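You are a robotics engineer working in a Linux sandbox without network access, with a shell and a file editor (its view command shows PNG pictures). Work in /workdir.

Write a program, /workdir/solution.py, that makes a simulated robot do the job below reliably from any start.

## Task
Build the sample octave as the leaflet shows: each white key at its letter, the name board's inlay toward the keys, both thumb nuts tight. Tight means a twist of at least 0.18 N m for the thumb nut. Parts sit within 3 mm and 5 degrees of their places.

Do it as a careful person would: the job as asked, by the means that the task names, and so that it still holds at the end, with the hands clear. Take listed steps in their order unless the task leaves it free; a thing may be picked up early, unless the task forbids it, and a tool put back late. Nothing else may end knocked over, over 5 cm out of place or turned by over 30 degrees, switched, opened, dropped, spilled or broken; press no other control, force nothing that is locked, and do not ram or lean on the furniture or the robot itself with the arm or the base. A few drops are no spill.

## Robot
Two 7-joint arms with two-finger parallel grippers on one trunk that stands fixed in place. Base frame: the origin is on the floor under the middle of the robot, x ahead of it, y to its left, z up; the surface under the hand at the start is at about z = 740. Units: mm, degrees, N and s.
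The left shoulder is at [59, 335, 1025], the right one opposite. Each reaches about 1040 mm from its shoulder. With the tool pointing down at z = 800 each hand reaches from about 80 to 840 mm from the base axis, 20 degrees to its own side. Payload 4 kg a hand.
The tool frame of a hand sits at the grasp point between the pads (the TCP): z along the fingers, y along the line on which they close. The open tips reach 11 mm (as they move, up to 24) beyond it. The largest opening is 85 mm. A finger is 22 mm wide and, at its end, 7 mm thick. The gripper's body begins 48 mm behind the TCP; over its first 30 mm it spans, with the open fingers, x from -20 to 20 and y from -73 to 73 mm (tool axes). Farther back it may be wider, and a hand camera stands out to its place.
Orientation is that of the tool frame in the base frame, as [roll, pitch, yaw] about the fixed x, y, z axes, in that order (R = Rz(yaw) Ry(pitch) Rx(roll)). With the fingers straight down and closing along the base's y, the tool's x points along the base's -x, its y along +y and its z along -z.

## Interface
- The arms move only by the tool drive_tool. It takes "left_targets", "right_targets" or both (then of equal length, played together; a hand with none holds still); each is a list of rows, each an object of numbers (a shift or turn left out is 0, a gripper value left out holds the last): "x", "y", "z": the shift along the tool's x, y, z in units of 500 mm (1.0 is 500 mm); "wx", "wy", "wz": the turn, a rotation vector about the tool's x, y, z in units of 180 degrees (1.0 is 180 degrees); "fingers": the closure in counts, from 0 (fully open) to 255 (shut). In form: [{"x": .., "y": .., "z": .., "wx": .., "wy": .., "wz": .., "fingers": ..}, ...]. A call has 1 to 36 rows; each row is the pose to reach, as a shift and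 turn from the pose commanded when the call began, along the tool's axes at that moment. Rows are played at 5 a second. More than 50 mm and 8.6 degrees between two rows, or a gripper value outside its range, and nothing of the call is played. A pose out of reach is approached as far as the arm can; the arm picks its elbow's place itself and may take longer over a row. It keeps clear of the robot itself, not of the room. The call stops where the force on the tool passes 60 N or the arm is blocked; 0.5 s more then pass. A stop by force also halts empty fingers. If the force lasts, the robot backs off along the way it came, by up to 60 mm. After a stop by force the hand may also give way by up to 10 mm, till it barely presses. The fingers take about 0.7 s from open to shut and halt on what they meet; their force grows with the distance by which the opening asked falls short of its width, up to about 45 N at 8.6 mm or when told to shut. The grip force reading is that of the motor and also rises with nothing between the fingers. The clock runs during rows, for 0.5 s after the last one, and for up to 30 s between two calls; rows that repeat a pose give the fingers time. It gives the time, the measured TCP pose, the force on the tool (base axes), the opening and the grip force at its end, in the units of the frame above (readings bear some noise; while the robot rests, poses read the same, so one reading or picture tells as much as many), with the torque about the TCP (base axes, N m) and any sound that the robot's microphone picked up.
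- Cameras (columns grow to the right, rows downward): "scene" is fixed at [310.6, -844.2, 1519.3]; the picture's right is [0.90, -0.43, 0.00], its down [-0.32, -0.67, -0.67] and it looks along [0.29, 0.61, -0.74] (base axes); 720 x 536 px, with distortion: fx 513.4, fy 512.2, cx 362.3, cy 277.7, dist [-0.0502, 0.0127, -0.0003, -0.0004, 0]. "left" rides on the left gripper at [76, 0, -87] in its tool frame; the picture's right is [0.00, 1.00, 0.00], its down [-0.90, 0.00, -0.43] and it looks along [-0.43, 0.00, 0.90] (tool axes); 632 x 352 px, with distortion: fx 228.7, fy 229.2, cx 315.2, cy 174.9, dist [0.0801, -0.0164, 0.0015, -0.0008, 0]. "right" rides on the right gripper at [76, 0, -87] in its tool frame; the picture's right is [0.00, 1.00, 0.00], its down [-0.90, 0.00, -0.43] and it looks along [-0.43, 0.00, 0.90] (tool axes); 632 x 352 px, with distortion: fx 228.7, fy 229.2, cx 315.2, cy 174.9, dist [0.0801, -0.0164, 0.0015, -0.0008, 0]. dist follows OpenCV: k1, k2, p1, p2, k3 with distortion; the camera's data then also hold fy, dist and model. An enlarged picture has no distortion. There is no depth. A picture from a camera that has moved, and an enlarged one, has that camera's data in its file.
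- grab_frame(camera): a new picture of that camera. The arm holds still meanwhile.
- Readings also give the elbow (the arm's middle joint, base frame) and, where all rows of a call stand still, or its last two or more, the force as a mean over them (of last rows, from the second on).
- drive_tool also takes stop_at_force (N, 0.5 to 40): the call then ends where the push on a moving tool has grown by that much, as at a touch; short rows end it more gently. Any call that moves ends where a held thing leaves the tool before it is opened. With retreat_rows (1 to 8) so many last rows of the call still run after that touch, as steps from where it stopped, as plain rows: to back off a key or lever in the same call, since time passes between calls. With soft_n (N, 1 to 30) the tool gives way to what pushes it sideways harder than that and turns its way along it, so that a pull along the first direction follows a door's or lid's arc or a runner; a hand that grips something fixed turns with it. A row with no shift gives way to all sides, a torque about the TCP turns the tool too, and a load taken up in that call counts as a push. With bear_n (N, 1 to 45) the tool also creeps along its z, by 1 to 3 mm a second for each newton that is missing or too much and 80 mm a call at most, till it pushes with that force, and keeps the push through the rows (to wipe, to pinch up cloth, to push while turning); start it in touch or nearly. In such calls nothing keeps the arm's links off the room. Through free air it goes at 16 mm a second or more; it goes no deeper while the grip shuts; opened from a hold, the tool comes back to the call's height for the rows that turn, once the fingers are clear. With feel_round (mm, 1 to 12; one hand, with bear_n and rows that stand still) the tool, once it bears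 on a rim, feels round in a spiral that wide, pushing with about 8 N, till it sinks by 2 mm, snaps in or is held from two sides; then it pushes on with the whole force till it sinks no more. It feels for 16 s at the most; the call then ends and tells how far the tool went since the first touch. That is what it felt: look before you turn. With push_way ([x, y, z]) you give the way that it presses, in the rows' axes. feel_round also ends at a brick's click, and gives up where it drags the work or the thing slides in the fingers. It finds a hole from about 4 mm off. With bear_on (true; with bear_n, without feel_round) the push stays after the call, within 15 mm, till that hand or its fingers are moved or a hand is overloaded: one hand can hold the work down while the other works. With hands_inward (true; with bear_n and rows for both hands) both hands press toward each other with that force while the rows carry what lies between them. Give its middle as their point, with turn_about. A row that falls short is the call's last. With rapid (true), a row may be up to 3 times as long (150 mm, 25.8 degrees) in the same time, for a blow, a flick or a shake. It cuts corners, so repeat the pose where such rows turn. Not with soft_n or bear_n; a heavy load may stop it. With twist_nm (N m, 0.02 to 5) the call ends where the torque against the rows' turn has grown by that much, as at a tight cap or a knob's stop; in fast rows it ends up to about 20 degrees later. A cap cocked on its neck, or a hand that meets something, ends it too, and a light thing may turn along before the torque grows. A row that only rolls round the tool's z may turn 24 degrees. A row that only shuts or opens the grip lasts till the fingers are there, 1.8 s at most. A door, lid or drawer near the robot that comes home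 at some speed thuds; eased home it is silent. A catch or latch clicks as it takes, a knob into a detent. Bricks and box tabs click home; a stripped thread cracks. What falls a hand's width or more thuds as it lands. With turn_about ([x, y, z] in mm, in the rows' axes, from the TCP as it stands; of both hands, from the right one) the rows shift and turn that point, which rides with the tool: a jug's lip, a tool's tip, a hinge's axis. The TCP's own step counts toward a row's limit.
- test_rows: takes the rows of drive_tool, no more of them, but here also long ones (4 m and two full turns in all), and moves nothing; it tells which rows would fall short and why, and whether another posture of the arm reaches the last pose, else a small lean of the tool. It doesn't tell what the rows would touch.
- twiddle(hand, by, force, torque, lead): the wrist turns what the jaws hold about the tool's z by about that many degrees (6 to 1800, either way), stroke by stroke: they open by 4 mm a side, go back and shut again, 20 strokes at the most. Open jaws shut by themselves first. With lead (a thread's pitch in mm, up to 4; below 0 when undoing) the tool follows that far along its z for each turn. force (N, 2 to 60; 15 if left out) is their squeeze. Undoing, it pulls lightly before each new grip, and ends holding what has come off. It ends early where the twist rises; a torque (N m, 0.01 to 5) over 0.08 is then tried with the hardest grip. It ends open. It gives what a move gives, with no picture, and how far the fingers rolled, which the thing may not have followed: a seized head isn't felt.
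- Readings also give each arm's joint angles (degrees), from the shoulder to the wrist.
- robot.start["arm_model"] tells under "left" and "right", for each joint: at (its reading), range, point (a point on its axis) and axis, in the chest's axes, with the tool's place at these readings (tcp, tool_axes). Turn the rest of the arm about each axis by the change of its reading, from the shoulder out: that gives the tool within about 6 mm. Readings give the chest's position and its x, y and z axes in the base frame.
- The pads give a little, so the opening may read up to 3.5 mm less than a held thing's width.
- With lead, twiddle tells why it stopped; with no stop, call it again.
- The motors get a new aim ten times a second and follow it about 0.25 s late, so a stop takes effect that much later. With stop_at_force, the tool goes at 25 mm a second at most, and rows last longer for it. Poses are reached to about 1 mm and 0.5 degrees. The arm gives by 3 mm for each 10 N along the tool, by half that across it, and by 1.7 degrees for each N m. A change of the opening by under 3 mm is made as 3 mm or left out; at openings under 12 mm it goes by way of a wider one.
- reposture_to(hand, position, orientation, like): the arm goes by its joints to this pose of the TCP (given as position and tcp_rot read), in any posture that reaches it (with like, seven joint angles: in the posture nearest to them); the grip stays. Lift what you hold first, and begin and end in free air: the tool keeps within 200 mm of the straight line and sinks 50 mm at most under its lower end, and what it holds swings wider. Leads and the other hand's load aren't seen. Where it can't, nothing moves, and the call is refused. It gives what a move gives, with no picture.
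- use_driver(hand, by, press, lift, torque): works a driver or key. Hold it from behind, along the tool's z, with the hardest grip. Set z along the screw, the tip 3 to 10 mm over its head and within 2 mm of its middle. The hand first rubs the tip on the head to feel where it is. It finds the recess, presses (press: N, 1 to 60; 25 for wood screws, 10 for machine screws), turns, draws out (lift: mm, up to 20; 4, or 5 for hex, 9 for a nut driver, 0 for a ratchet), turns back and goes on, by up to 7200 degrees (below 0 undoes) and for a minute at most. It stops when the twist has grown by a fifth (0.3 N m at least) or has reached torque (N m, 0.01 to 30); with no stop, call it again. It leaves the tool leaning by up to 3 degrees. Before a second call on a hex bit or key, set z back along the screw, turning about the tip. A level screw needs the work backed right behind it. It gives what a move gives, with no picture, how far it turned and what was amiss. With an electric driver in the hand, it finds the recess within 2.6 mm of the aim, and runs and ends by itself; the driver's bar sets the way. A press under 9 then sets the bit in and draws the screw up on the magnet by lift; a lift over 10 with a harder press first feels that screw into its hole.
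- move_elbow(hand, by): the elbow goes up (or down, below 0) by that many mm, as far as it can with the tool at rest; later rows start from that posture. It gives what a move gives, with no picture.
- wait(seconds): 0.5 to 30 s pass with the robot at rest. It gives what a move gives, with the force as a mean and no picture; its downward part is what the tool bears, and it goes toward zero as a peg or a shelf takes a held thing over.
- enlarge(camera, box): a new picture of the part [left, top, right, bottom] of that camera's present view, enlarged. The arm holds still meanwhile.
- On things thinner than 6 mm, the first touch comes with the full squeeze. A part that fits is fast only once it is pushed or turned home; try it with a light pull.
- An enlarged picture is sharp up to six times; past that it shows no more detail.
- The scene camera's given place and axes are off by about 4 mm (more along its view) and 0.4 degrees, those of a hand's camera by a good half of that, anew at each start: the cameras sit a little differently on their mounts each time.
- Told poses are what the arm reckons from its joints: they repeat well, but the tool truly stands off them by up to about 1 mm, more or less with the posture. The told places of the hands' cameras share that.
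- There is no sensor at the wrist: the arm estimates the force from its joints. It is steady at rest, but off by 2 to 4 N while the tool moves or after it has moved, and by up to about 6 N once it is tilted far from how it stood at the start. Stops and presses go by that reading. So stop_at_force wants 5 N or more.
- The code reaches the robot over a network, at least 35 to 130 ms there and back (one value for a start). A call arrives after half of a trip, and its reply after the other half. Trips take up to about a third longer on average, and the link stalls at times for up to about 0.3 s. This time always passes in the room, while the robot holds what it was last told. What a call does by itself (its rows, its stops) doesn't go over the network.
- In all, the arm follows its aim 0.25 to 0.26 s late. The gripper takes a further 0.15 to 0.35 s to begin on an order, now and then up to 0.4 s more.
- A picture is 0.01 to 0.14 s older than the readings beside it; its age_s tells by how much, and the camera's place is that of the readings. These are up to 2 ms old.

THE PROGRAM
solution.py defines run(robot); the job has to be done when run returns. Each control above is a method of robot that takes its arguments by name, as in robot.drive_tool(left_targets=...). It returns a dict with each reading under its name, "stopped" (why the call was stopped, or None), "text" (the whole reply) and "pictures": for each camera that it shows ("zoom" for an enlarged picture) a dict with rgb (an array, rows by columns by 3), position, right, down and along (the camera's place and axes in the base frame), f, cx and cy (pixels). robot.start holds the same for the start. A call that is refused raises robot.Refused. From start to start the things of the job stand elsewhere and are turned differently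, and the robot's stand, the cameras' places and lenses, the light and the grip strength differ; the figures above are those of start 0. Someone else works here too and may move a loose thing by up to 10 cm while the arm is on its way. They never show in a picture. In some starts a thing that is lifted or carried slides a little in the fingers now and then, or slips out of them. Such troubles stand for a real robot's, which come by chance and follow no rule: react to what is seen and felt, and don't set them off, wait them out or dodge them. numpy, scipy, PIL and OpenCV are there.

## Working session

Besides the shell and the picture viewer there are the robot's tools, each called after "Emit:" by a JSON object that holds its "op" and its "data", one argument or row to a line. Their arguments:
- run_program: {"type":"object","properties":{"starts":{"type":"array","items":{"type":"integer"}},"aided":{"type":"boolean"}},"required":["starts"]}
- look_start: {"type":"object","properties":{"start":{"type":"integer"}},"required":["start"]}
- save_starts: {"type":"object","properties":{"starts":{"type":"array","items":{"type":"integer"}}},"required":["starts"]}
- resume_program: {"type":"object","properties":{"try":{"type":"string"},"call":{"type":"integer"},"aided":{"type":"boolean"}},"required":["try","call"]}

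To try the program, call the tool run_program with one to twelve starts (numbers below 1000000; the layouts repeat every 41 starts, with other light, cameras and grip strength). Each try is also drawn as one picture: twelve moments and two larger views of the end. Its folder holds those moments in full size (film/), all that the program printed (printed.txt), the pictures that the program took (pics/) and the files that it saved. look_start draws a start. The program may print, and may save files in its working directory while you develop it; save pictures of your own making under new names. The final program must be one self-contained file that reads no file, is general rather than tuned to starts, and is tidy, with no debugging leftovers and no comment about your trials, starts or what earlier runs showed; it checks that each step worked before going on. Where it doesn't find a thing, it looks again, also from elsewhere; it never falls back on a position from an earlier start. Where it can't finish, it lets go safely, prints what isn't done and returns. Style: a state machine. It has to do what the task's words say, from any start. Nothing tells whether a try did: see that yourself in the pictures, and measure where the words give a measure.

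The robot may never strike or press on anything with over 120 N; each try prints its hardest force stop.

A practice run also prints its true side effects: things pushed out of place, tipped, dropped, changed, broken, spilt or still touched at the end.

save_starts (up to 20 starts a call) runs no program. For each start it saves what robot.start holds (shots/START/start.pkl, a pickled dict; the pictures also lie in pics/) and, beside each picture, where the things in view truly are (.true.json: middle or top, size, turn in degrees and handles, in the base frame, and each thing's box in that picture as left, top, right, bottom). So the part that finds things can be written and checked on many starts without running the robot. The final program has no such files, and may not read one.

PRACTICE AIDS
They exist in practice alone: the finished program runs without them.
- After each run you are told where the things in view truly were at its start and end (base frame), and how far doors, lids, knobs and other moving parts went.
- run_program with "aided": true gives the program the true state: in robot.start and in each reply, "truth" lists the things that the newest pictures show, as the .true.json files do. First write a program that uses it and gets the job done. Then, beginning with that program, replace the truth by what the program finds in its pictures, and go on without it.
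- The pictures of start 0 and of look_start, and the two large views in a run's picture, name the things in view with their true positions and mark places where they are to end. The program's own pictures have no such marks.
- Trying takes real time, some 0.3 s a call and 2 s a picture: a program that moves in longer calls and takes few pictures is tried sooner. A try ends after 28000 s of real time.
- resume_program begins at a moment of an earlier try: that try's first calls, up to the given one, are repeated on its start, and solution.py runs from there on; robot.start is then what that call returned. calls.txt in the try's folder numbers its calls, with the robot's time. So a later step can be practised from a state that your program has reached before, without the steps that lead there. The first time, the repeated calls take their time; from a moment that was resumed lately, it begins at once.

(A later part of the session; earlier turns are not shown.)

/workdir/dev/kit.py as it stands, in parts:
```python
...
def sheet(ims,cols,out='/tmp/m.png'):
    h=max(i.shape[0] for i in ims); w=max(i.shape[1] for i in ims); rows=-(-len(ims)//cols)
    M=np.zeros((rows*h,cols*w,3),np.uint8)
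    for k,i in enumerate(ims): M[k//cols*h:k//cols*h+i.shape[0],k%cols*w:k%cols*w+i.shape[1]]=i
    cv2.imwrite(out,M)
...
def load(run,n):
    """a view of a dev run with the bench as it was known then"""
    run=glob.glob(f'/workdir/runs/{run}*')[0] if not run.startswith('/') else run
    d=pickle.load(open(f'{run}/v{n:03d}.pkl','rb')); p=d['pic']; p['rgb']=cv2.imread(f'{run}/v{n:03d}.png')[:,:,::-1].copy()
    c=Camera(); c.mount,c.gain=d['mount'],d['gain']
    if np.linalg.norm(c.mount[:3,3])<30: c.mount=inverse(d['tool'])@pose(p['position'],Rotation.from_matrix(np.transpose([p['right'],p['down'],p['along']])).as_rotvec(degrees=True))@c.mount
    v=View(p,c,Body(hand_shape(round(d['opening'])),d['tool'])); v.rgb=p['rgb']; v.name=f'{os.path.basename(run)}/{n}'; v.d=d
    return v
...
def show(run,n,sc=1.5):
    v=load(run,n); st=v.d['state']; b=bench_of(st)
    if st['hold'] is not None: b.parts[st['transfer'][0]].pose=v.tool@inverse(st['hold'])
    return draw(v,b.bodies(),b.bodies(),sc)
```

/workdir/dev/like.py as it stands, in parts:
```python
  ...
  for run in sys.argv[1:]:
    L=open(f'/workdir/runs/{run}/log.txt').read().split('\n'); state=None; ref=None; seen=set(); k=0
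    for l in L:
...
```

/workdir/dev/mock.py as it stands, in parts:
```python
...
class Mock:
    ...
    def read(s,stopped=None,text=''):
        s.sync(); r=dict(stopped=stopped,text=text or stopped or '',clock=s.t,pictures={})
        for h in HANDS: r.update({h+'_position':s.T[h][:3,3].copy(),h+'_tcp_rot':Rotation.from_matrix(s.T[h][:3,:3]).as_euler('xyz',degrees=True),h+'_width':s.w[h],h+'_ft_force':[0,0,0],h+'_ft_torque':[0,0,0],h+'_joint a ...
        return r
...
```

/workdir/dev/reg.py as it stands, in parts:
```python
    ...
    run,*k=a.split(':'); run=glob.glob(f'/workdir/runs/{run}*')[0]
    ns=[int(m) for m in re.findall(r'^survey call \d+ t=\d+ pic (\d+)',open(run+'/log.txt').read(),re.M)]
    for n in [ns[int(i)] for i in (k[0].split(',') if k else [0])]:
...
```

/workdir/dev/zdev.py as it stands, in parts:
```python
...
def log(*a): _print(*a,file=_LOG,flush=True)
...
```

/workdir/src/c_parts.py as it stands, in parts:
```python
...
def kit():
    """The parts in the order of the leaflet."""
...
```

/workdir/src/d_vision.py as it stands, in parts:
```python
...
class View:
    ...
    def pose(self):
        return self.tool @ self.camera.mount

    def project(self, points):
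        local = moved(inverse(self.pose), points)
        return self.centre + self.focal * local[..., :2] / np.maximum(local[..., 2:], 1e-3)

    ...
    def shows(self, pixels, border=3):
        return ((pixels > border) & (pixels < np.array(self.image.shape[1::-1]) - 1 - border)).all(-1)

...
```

```bash
cd /workdir && for f in runs/02[126]*/log.txt; do awk -v f=${f:5:11} '/^== .*nut.* seat/{n=$2" "$5} /hold \[/{h=$0} /^lower/{l=1} /feel from/&&l{fe=$0; l=0} /^screw call/{sub(/.*\] to /,"",fe); sub(/\] \[.*F/,"] F",fe); sub(/ J.*/,"",h); sub(/ *hold /,"",h); printf "\n%s %s hold %s to %s :", f,n,h,fe} /twiddle/{sub(/.*rolled: /,""); sub(/ \/ strokes:/,""); sub(/ \/ stopped: /," "); printf " %s", substr($0,1,34)}' $f; done | sed 's/  */ /g; s/the twist at the wrist[a-z ]*/TIGHT/' | cut -c1-240; python3 - <<'EOF'
exec(open('/workdir/dev/kit.py').read())
ims=[]
for run,ns in (('026_start56',(163,164,165,166)),('026_start58',(272,273,274,275))):
    for n in ns: ims.append(show(run,n,2)[150:560,400:864])
sheet(ims,4)
EOF
```

```text
021_start45 left right hold [ 0.54 0.18 -0.63 0.3 -0.1 1.64] w 26.6 to [-0.42 -0.32 4.42] F [ 1.7 -0.3 0.9] w 26.6 : 880.0 6 900.0 6 192.0 5 TIGHT
021_start45 right right hold [-0.05 0.08 -0.33 -0. -0.2 2.05] w 26.6 to [-0.4 -0.33 5.13] F [ 1.5 0. -3.3] w 26.6 : 920.0 6 720.0 5 516.0 5 TIGHT
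021_start50 left right hold [ 0.71 -0.1 0.07 0.29 -0.41 1.95] w 25.6 to [-0.4 -0.91 5.17] F [-3.1 -1.9 0. ] w 25.3 : 890.0 6 720.0 5 374.0 5 TIGHT
021_start50 right right hold [ 0.2 -0.18 -0.03 0.3 -0.11 2.06] w 26.4 to [-0.09 0.03 5.1 ] F [-1.4 1.8 -0.6] w 25.3 : 920.0 6 900.0 6 181.0 4 TIGHT
021_start54 left right hold [ 0.8 -0.03 0.07 0.3 0.09 2.68] w 26.9 to [ 0.43 -0.48 6.15] F [0.8 0.4 0. ] w 26.9 : 870.0 6 720.0 5 438.0 5 TIGHT
021_start54 right right hold [ 1.56 0.01 -0.43 0. -0.1 -1.21] w 25.2 to [1.18 0.25 6.02] F [ 1.9 0.1 -1. ] w 24.7 : 910.0 6 900.0 6 193.0 4 TIGHT
022_start42 left right hold [-0.41 -0.08 0.07 0. 0.2 0.22] w 24.8 to [-0.07 -0.4 5.03] F [2.6 0.9 2.4] w 24.8 : 860.0 6 900.0 6 248.0 4 TIGHT
022_start42 right right hold [ 0.03 0.84 -0.63 0.1 0.1 1.72] w 26.4 to [-0.03 0.12 4.68] F [0.7 0.9 0.6] w 24.8 : 890.0 6 900.0 6 193.0 4 TIGHT
022_start47 left right hold [ 0.53 -0.02 0.07 0. 0. -0.01] w 24.8 to [ 0.19 -0.23 4.96] F [-1.1 -0.8 2. ] w 25.2 : 850.0 6 720.0 5 438.0 5 TIGHT
022_start47 right right hold [-0.19 0.1 0.07 0. -0.1 -0.56] w 24.8 to [-0.21 0.49 5. ] F [0.3 0.2 3.6] w 24.8 : 890.0 6 720.0 5 373.0 5 TIGHT
022_start48 left right hold [ 0.61 -0.39 -0.13 -0.29 -0.31 -2.33] w 26.9 to [-0.28 0. 4.65] F [-0.2 1.4 3. ] w 26.0 : 850.0 6 730.0 5 438.0 6 TIGHT
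022_start48 right right hold [ 0.17 -0.28 0.17 0.2 -0.1 2.01] w 26.9 to [-0.16 0.49 4.78] F [0.4 0.3 1.9] w 26.9 : 890.0 6 900.0 6 218.0 5 TIGHT
026_start49 left right hold [ 0.2 -0.03 0.17 -0.2 -0.1 -0.19] w 26.9 to [-0.44 -0.41 4.1 ] F [-1.1 -2.7 8.1] w 26.4 : 860.0 6 720.0 5 412.0 5 TIGHT
026_start49 right right hold [ 0.72 0.11 -0.33 0. -0.1 -2.24] w 26.9 to [-0.32 0.6 5.19] F [-1.9 -1.7 5.4] w 26.9 : 890.0 6 900.0 6 193.0 4 TIGHT
026_start51 left right hold [ 1.17 -0.01 0.38 -0. -0.3 0.16] w 24.9 to [-0.14 -0.71 5.09] F [0.5 0.6 0.6] w 24.9 : 860.0 6 900.0 6 265.0 4 TIGHT
026_start51 right right hold [ 0.64 0.1 -0.13 -0.1 0.1 1.05] w 25.2 to [-0.17 0.18 5.04] F [2. 0.7 0.5] w 25.2 : 890.0 6 900.0 6 193.0 4 TIGHT
026_start53 left right hold [ 0.43 0.07 -0.33 0.1 0.2 1.05] w 26.7 to [-0.02 -0.69 4.55] F [-1. 0.4 0. ] w 25.9 : 850.0 6 900.0 6 259.0 4 TIGHT
026_start53 right right hold [ 0.1 -0.11 0.37 -0.1 0.2 0.58] w 26.7 to [-0.19 0.41 5.03] F [0.2 1.7 2. ] w 26.7 : 890.0 6 720.0 5 373.0 5 TIGHT
026_start55 left right hold [ 1.4 -0.12 -0.43 0.3 0. -1.76] w 25.3 to [ 0.25 -0.68 6.05] F [ 0.6 -0.9 0.1] w 24.9 : 870.0 6 720.0 5 413.0 6 TIGHT
026_start55 right right hold [ 1.87 -0.24 0.38 -0.1 -0.2 -1.9 ] w 26.8 to [ 0.07 -0. 6.06] F [0.5 0.1 0.9] w 26.8 : 900.0 6 720.0 5 412.0 5 TIGHT
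026_start56 left right hold [ 0.72 0.21 0.97 0.4 0.01 -2. ] w 24.8 to [-0.44 -0.22 4.75] F [-0.6 -1.5 1.5] w 24.8 : 850.0 6 730.0 5 412.0 5 TIGHT
026_start56 right right hold [ 1.38 -0.11 0.57 0. -0.2 -2.22] w 26.8 to [ 0.45 -0.93 4.49] F [-0.2 1. 0.8] w 25.6 : 170.0 2 the grip shut on nothing 0.0 0 the jaws are shut, and hold 0.0 0 the jaws are shut, and hold 0.0 0 the jaws are shut
026_start58 left right hold [ 0.44 -0.06 -0.43 0.2 0.1 1.78] w 24.8 to [-0.47 -0.25 4.09] F [ 0.1 -0.6 0.6] w 24.8 : 850.0 6 720.0 5 438.0 6 TIGHT
026_start58 right right hold [ 2.65 1.2 -0.13 -0. 0. 1.7 ] w 24.8 to [0.68 0.59 5.59] F [ 1.1 -0.2 0.8] w 24.8 : 530.0 4 the grip shut on nothing 733.0 6 the grip shut on nothing 0.0 0 the jaws are shut, and hold 0.0 0 the jaws are shut, an
026_start59 left right hold [ 0.19 -0.12 0.27 -0.2 -0.1 -1.96] w 26.9 to [-0.49 -0.55 3.52] F [1.2 0.7 1.1] w 26.9 : 860.0 6 720.0 5 438.0 5 TIGHT
026_start59 right right hold [ 0.45 -0.17 -0.73 -0. 0. -1.9 ] w 26.9 to [-0.17 0.11 4.73] F [-0.5 1.3 1.4] w 26.9 : 890.0 6 900.0 6 233.0 4 TIGHT
026_start60 left right hold [ 0.68 0.13 0.27 0.3 0. -1.85] w 24.8 to [-0.02 -0.22 3.81] F [ 1.4 -0.2 -1.3] w 24.8 : 860.0 6 720.0 5 412.0 6 TIGHT
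026_start60 right right hold [ 0.58 -0.06 -0.83 -0.3 0.09 -1.95] w 26.8 to [-0.74 0.66 3.98] F [ 2. -1.2 -0.4] w 26.8 : 890.0 6 900.0 6 233.0 4 TIGHT
```

View /tmp/m.png

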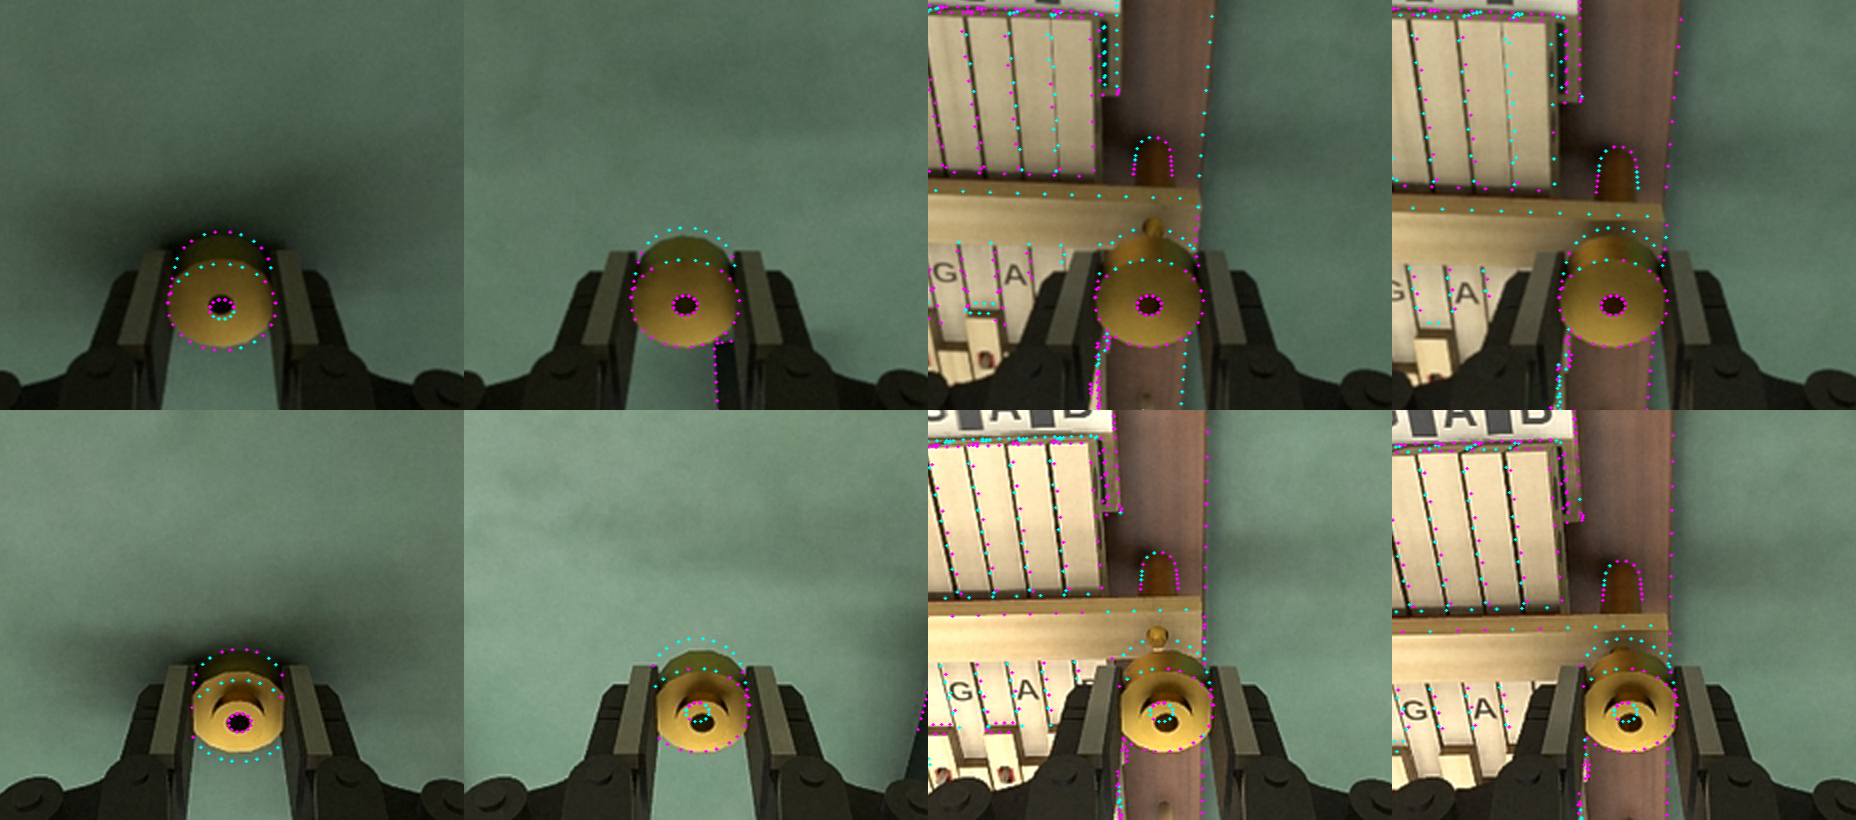

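```bash
cd /workdir && cat > /tmp/t.py <<'EOF'
exec(open('/workdir/dev/kit.py').read())
import re
ims=[]
for run,P in (('026_start56',(600,-170,760)),('026_start58',(600,-170,760)),('026_start59',(830,414,750))):
    n=[int(m) for m in re.findall(r'^survey call \d+ t=\d+ pic (\d+)',open(f'/workdir/runs/{run}/log.txt').read(),re.M)][-3]
    vs=[load(run,k) for k in range(n+1,n+33)]
    vs=[v for v in vs if v.shows(v.project(np.array(P,float)),60)]
    vs.sort(key=lambda v:np.linalg.norm(v.pose[:2,3]-P[:2]))
    for v in vs[:3]: ims.append(cv2.putText(v.rgb[:,:,::-1].copy(),v.name,(4,16),0,.6,(0,255,255),1))
sheet(ims,3)
EOF
python3 /tmp/t.py
```

```text
(no output)
```

View /tmp/m.png

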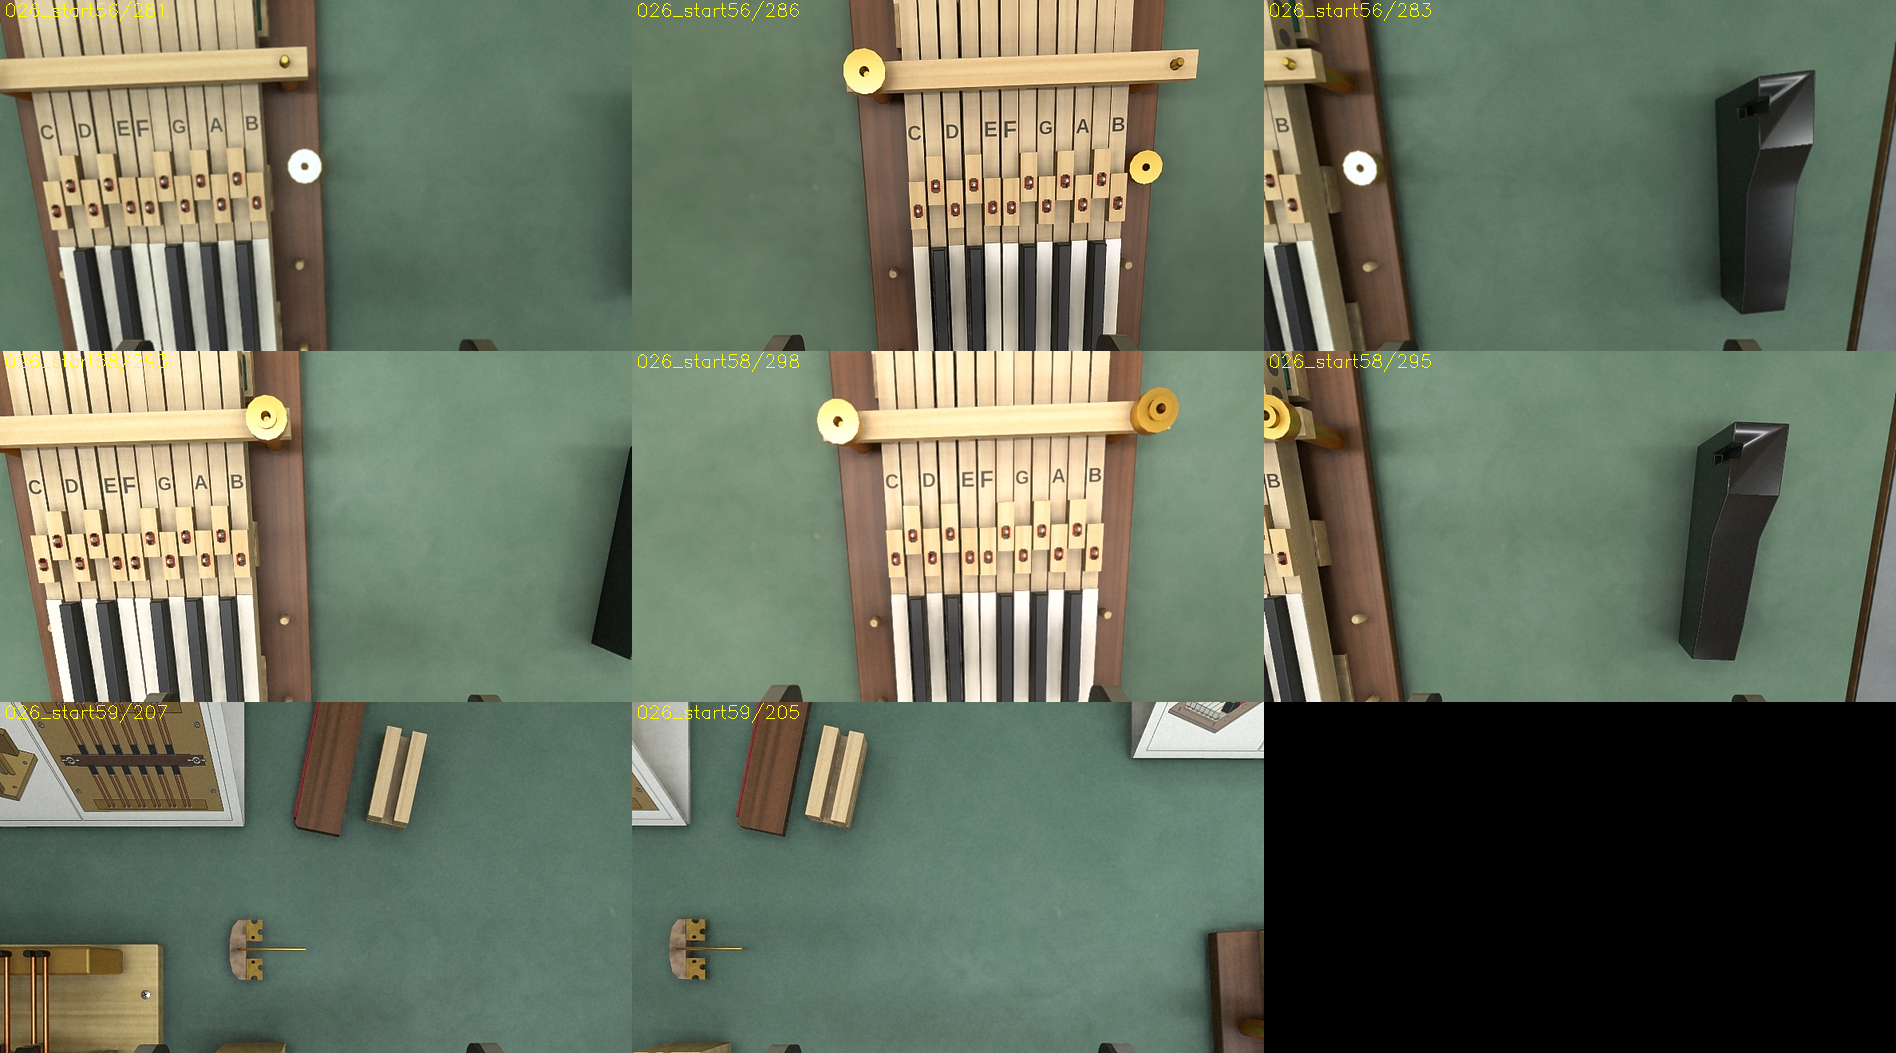

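```bash
cd /workdir; ls; wc -l src/*; cat src/a_head.py src/b_geometry.py src/c_parts.py
```

```text
__pycache__
build.sh
dev
pics
res.sh
runs
shots
solution.py
src
start0
   19 src/a_head.py
  154 src/b_geometry.py
  194 src/c_parts.py
  270 src/d_vision.py
  252 src/e_chart.py
   99 src/f_bench.py
  174 src/g_arms.py
  204 src/h_plan.py
  350 src/i_job.py
 1716 total
"""Builds the sample octave: keys, stop rail, thumb nuts, key blocks, key slip and name board.

Every part is modelled by a few convex solids. The same models serve to find the parts in the
pictures of the hand cameras, to fit their poses by their edges and to keep the hands clear of
them. A state machine takes the parts in the leaflet's order. Units are mm, degrees and N.
"""
import itertools
from collections import namedtuple
from enum import Enum, auto
from functools import lru_cache

import cv2
import numpy as np
from scipy.optimize import linear_sum_assignment
from scipy.spatial.transform import Rotation

TABLE = 740.0
HANDS = ("left", "right")
SIDE = {"left": 1, "right": -1}


# ---------------------------------------------------------------------------------- geometry

def pose(position=(0, 0, 0), turn=(0, 0, 0)):
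    """The 4 x 4 pose with this position and this rotation vector."""
    matrix = np.eye(4)
    matrix[:3, :3] = Rotation.from_rotvec(turn, degrees=True).as_matrix()
    matrix[:3, 3] = position
    return matrix


def upright(x, y, z, yaw=0.0):
    return pose((x, y, z), (0, 0, yaw))


def inverse(matrix):
    return np.linalg.inv(matrix)


def moved(matrix, points):
    return np.asarray(points) @ matrix[:3, :3].T + matrix[:3, 3]


def raised(matrix, height):
    return pose((0, 0, height)) @ matrix


def turn_of(matrix):
    return Rotation.from_matrix(matrix[:3, :3]).as_rotvec(degrees=True)


def yaw_of(matrix):
    return np.degrees(np.arctan2(matrix[1, 0], matrix[0, 0]))


def wrapped(angle):
    return (angle + 180) % 360 - 180


def unit(vectors):
    return vectors / (np.linalg.norm(vectors, axis=-1, keepdims=True) + 1e-12)


Solid = namedtuple("Solid", "lower upper paint")


def box(x0, x1, y0, y1, z0, z1, paint, z_far=None, taper=(0, 0)):
    """A box whose top may rise to z_far at x1, and be drawn in at the front and the sides."""
    z_far = z1 if z_far is None else z_far
    front, side = taper
    lower = [(x0, y0, z0), (x1, y0, z0), (x1, y1, z0), (x0, y1, z0)]
    upper = [(x0 + front, y0 + side, z1), (x1, y0 + side, z_far),
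             (x1, y1 - side, z_far), (x0 + front, y1 - side, z1)]
    return Solid(np.array(lower, float), np.array(upper, float), paint)


def cylinder(x, y, radius, z0, z1, paint, sides=12):
    angles = np.arange(sides) * 2 * np.pi / sides
    ring = np.stack([x + radius * np.cos(angles), y + radius * np.sin(angles), 0 * angles], 1)
    return Solid(ring + (0, 0, z0), ring + (0, 0, z1), paint)


class Shape:
    """A union of convex solids, with stations along its edges for matching in pictures."""

    FACES = 14

    def __init__(self, solids):
        self.solids = solids
        self.paints = np.array([PAINTS.index(solid.paint) for solid in solids])
        corners = [np.vstack([solid.lower, solid.upper]) for solid in solids]
        self.low = np.array([points.min(0) for points in corners])
        self.high = np.array([points.max(0) for points in corners])
        self.middle = (self.low.min(0) + self.high.max(0)) / 2
        self.size = self.high.max(0) - self.low.min(0)
        self.normals = np.zeros((len(solids), self.FACES, 3))
        self.offsets = np.ones((len(solids), self.FACES))
        stations = []
        for index, (lower, upper, paint) in enumerate(solids):
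            after = np.roll(np.arange(len(lower)), -1)
            sides = unit(np.cross(lower[after] - lower, upper - lower))
            top = unit(np.cross(upper[1] - upper[0], upper[2] - upper[1]))
            bottom = -unit(np.cross(lower[1] - lower[0], lower[2] - lower[1]))
            normals = np.vstack([sides, top, bottom])
            self.normals[index, :len(normals)] = normals
            self.offsets[index, :len(normals)] = (normals * np.vstack([lower, upper[0], lower[0]])).sum(1)
            if paint == "unknown":
                continue
            for this, other in enumerate(after):
                for start, end, face in ((lower[this], lower[other], bottom),
                                         (upper[this], upper[other], top),
                                         (lower[other], upper[other], sides[other])):
                    length = np.linalg.norm(end - start)
                    count = int(0.6 * length ** 0.7 + 0.4)
                    for share in (np.arange(count) + 0.7) / (count + 0.4):
                        stations.append([start + share * (end - start), (end - start) / length,
                                         sides[this], face])
        self.stations = np.array(stations).reshape(-1, 4, 3)

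    def top(self, spot):
        """The height of the shape over a spot, or within a fingertip's breadth of it."""
        return self.high[((self.low[:, :2] < spot + 5) & (self.high[:, :2] > spot - 5)).all(1), 2].max(initial=0)

    def cast(self, origin, rays):
        """The distance to the first hit of each ray, and the paint and the normal there."""
        distance = np.full(len(rays), np.inf)
        paint, normal = np.zeros(len(rays), int), np.zeros((len(rays), 3))
        middle = (self.low + self.high) / 2 - origin
        miss = (middle ** 2).sum(1) - (rays @ middle.T) ** 2
        ray, solid = np.nonzero(miss < ((self.high - self.low) ** 2).sum(1) / 4)
        slope = np.einsum("nfk,nk->nf", self.normals[solid], rays[ray]) + 1e-12
        crossing = (self.offsets - self.normals @ origin)[solid] / slope
        entries = np.where(slope < 0, crossing, -np.inf)
        face, entry = entries.argmax(1), entries.max(1)
        hit = np.flatnonzero((entry > 0) & (entry < np.where(slope > 0, crossing, np.inf).min(1)))
        hit = hit[np.argsort(-entry[hit])]
        distance[ray[hit]] = entry[hit]
        paint[ray[hit]] = self.paints[solid[hit]]
        normal[ray[hit]] = self.normals[solid[hit], face[hit]]
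        return distance, paint, normal


class Body:
    """A shape at a pose."""

    def __init__(self, shape, where):
        self.shape, self.pose = shape, where

    def boxes(self):
        """A row for each solid: its middle, its half sizes and its three axes."""
        low, high = self.shape.low, self.shape.high
        rows = np.empty((len(low), 5, 3))
        rows[:, 0] = moved(self.pose, (low + high) / 2)
        rows[:, 1] = (high - low) / 2
        rows[:, 2:] = self.pose[:3, :3].T
        return rows


def clearance(these, those, enough=12.0):
    """The least gap between two sets of boxes, by their separating axes."""
    spread = [np.einsum("na,nak->nk", rows[:, 1], abs(rows[:, 2:])) for rows in (these, those)]
    apart = abs(these[:, None, 0] - those[None, :, 0]) - spread[0][:, None] - spread[1][None]
    first, second = np.nonzero(apart.max(2) < enough)
    if not len(first):
        return enough
    a, b = these[first], those[second]
    crossed = np.cross(a[:, 2:, None], b[:, None, 2:]).reshape(-1, 9, 3)
    crossed[np.linalg.norm(crossed, axis=2) < 1e-3] = (0, 0, 1)
    axes = np.concatenate([a[:, 2:], b[:, 2:], unit(crossed)], 1)
    gaps = abs(np.einsum("nak,nk->na", axes, a[:, 0] - b[:, 0]))
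    for rows in (a, b):
        gaps -= np.einsum("nab,nb->na", abs(axes @ rows[:, 2:].transpose(0, 2, 1)), rows[:, 1])
    return min(gaps.max(1).min(), enough)


# ------------------------------------------------------------------------------------- parts
# The frame's x runs from the key fronts to the back, its y to the left, its z up from the table.
# A loose part's x runs along it, the jaws close along its y, and its z starts at its underside.

COLOURS = {
    "unknown": (0, 0, 0), "table": (85, 112, 92), "white": (239, 238, 226),
    "wood": (212, 193, 150), "black": (46, 46, 42), "red": (140, 40, 40),
    "brass": (205, 160, 50), "brown": (118, 83, 63), "felt": (40, 100, 72), "hole": (60, 42, 30),
    "rubber": (46, 46, 42),
}
PAINTS = list(COLOURS)
LETTERS = "CDEFGAB"
NATURAL_SLOTS = dict(zip(LETTERS, (0, 2, 4, 5, 7, 9, 11)))
SHARP_SLOTS = (1, 3, 6, 8, 10)
HEAD_PITCH = 23.5
DECK, KEY_SEAT, POST_TOP, STUD_TOP = 14.0, 34.0, 64.0, 87.0
RAIL_HEIGHT, NUT_HEIGHT, STAND_FLOOR = 15.3, 15.3, 7.0
SLIP_X, BLOCK_X, NATURAL_PIN, SHARP_PIN, POST_X, FLANK_Y = -7.6, 88.5, 180.0, 198.0, 271.8, 102.8


def slot_y(slot):
    """Five key tails share the width of C to E, seven that of F to B."""
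    if slot < 5:
        return 3.5 * HEAD_PITCH - (slot + 0.5) * 3 * HEAD_PITCH / 5
    return 0.5 * HEAD_PITCH - (slot - 4.5) * 4 * HEAD_PITCH / 7


def head_y(letter):
    return (3 - LETTERS.index(letter)) * HEAD_PITCH


def head_offset(letter):
    return head_y(letter) - slot_y(NATURAL_SLOTS[letter])


def frame_shape():
    solids = [box(-19.6, 356.6, -124.3, 124.3, 2, DECK, "brown"),
              box(8.3, 87.8, -82.7, 82.7, DECK, 19.7, "wood"),
              box(169.9, 207.8, -82.7, 82.7, DECK, 31.5, "wood"),
              box(301.3, 354.7, -87.8, 87.8, DECK, 30.7, "wood"),
              box(305.7, 329.5, -83.3, 83.3, 30.7, KEY_SEAT, "felt"),
              box(330.5, 354.7, -87.8, 87.8, 30.7, 30.9, "white")]
    pins = [(NATURAL_PIN, slot_y(slot), 24.2, head_y(letter), 9.5) for letter, slot in NATURAL_SLOTS.items()]
    pins += [(SHARP_PIN, slot_y(slot), 72.2, slot_y(slot), 6.4) for slot in SHARP_SLOTS]
    for x, y, front_x, front_y, radius in pins:
        solids += [cylinder(x, y, 5.4, 31.5, KEY_SEAT, "red"),
                   cylinder(x, y, 2, KEY_SEAT, 71.5, "unknown", 6),
                   cylinder(front_x, front_y, radius, 19.7, 23.8, "felt"),
                   cylinder(front_x, front_y, 2, 23.8, 44, "unknown", 6)]
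    for side in (1, -1):
        solids += [cylinder(POST_X, side * FLANK_Y, 7.8, DECK, POST_TOP, "brass"),
                   cylinder(POST_X, side * FLANK_Y, 3, POST_TOP, STUD_TOP, "unknown", 6),
                   cylinder(42, side * FLANK_Y, 3.4, DECK, 28.7, "wood"),
                   cylinder(122, side * FLANK_Y, 3.4, DECK, 28.7, "wood"),
                   cylinder(SLIP_X, side * 89.7, 2, DECK, 28.7, "unknown", 6)]
    return Shape(solids)


def key_stick(front, back):
    """The wooden part of a key, whose origin lies under the mortise for the balance pin."""
    return [box(front, back, -6.1, 6.1, 0, 24.2, "wood"),
            box(-14, 22, -6.1, 6.1, 24.2, 30.3, "wood"),
            box(-4.7, 4.7, -3.2, 3.2, 30.3, 30.4, "red")]


def natural_shape(head=0.0):
    """A white key whose head lies `head` to the left of its tail."""
    return Shape(key_stick(-129, 151.7) + [
        box(-176, -129, head - 11.2, head + 11.2, 0, 24.2, "wood"),
        box(-177.7, -129, head - 11.2, head + 11.2, 24.2, 25.7, "white"),
        box(-129, -28.1, -6.1, 6.1, 24.2, 25.7, "white")])


def sharp_shape():
    return Shape(key_stick(-47, 133.8) + [
        box(-144.1, -47, -6.1, 6.1, 0, 11.6, "wood"),
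        box(-144.1, -47, -6.1, 6.1, 11.6, 24.2, "black"),
        box(-144.1, -48, -5.5, 5.5, 24.2, 37, "black", taper=(7.2, 0.9))])


def block_shape(inward):
    """A key block whose groove opens to the side `inward` of its y."""
    wall = sorted((-inward * 18.2, inward * 11.3))
    cheek = sorted((inward * 18.2, inward * 11.3))
    return Shape([box(-88.4, 15.5, -18.2, 18.2, 0, 50.3, "black", 67.1),
                  box(15.5, 44, -18.2, 18.2, 0, 67.1, "black", 87.6),
                  box(44, 88.4, *wall, 0, 87.6, "black"),
                  box(44, 65, *cheek, 0, 87.6, "black"),
                  box(65, 75, *cheek, 0, 47, "black"),
                  box(75, 88.4, *cheek, 0, 87.6, "black")])


def rail_shape():
    return Shape([box(-117.7, 117.7, -9, 9, 0, RAIL_HEIGHT, "wood")]
                 + [cylinder(x, 0, 3.4, RAIL_HEIGHT, RAIL_HEIGHT + 0.1, "hole") for x in (-FLANK_Y, FLANK_Y)])


def nut_shape():
    return Shape([cylinder(0, 0, 13.6, 0, NUT_HEIGHT, "brass"),
                  cylinder(0, 0, 3.1, NUT_HEIGHT, NUT_HEIGHT + 0.1, "hole")])


def slip_shape():
    return Shape([box(-121.2, 121.2, -6.2, 6.2, 0, 34, "black")])


def board_shape():
    """The name board, with the middle of its inlay on the side of its y."""
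    return Shape([box(-90.5, 90.5, -3.8, 3.8, 0, 45, "brown"), box(-6, 6, 3.8, 3.9, 21, 29, "brass")])


def stand_shape():
    return Shape([box(-40, 40, 5, 18, 0, 19.2, "wood"), box(-40, 40, -18, -5, 0, 19.2, "wood")])


def joined(shape, other, where):
    """One shape made of two, the second standing at `where` in the axes of the first."""
    return Shape(shape.solids + [Solid(moved(where, lower), moved(where, upper), paint)
                                 for lower, upper, paint in other.solids])


def fingertip(opening):
    """How far the fingertips reach beyond the TCP at this opening."""
    return float(np.interp(opening, (0, 25, 45, 65, 85), (24.5, 23.5, 21.2, 17.2, 11)))


@lru_cache(maxsize=None)
def hand_shape(opening):
    """The gripper, its camera and the wrist in the tool frame, at an opening in whole mm."""
    tip, half = fingertip(opening), opening / 2
    solids = [box(-38, 38, -38, 38, -310, -78, "unknown"),
              box(-21, 21, -45, 45, -80, -48, "unknown"),
              box(-52, -30, -25, 25, -117, -77, "unknown"),
              box(30, 97, -21, 21, -125, -72, "unknown"),
              box(-46, 85, -46, 46, -175, -125, "unknown")]
    pad = ((11, 36), (-11, 36), (-11, 3.6), (-8.5, 0), (8.5, 0), (11, 3.6))
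    links = ((8, 38, 10, 6.5, 13), (35, 50, 14, 0, 32), (50, 63, 20, 0, 41))
    for side in (1, -1):
        faces = sorted((side * half, side * (half + 6.5)))
        solids.append(Solid(*(np.array([(x, y, tip - back) for x, back in pad]) for y in faces), "rubber"))
        for near, far, width, inner, outer in links:
            span = sorted((side * (half + inner), side * min(half + outer, 74)))
            solids.append(box(-width, width, *span, tip - far, tip - near, "unknown"))
        span = sorted((side * 30, side * min(55 + half / 2, 74)))
        solids.append(box(-20, 20, *span, -95, tip - 63, "unknown"))
    return Shape(solids)


# spots: where to grip along the part. levels: the heights that the fingertips may reach down to,
# each with the most tilt at which the pads still hold it. Both come in the order of preference.
# give: how far keys may yield to a finger.
Kind = namedtuple("Kind", "name width spots levels give")
NATURAL = Kind("white key", 12.2, (-42, -65, -90, 40, 75), ((4.7, 56), (12.7, 24), (17.2, 8)), 0)
SHARP = Kind("sharp", 11, (-62, -85, -28, 40, 75), ((26, 0), (17.2, 16), (4.7, 56)), 0)
RAIL = Kind("stop rail", 18, (25, -25, 50, -50), ((2.8, 56),), 0)
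NUT = Kind("thumb nut", 27, (0,), ((3.3, 56),), 0)
BLOCK = Kind("key block", 36.6, (22, 2, -18), ((41, 56), (51, 24)), 0)
SLIP = Kind("key slip", 12.6, (30, -30, 55, -55), ((26, 16), (12, 56)), 10)
BOARD = Kind("name board", 7.6, (15, -15, 40, -40), ((22, 56),), 0)
FRAME = Kind("frame", 38, (0, 40, -40), ((18.5, 56),), 0)


class Part(Body):
    """A part of the kit, with the poses in the frame's axes that are right for it."""

    def __init__(self, name, kind, shape, seats):
        super().__init__(shape, None)
        self.name, self.kind, self.seats = name, kind, seats
        self.tries = 0


def kit():
    """The parts in the order of the leaflet."""

    def naturals(letters):
        return [Part(f"key {letter}", NATURAL, natural_shape(head_offset(letter)),
                     [upright(NATURAL_PIN, slot_y(NATURAL_SLOTS[letter]), KEY_SEAT)]) for letter in letters]

    def sharps(slots):
        return [Part(f"sharp {SHARP_SLOTS.index(slot) + 1}", SHARP, sharp,
                     [upright(SHARP_PIN, slot_y(slot), KEY_SEAT)]) for slot in slots]

    sharp, nut = sharp_shape(), nut_shape()
    return [*naturals("CDE"), *sharps(SHARP_SLOTS[:2]), *naturals("FGAB"), *sharps(SHARP_SLOTS[2:]),
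            Part("stop rail", RAIL, rail_shape(), [upright(POST_X, 0, POST_TOP, yaw) for yaw in (90, -90)]),
            *(Part(f"{hand} thumb nut", NUT, nut,
                   [upright(POST_X, SIDE[hand] * FLANK_Y, POST_TOP + RAIL_HEIGHT, yaw) for yaw in range(0, 360, 45)])
              for hand in HANDS),
            *(Part(f"{name} key block", BLOCK, block_shape(-side), [upright(BLOCK_X, side * FLANK_Y, DECK)])
              for name, side in (("bass", 1), ("treble", -1))),
            Part("key slip", SLIP, slip_shape(), [upright(SLIP_X, 0, DECK, yaw) for yaw in (90, -90)]),
            Part("name board", BOARD, board_shape(), [upright(BLOCK_X + 70, 0, DECK + 47, 90)])]
```

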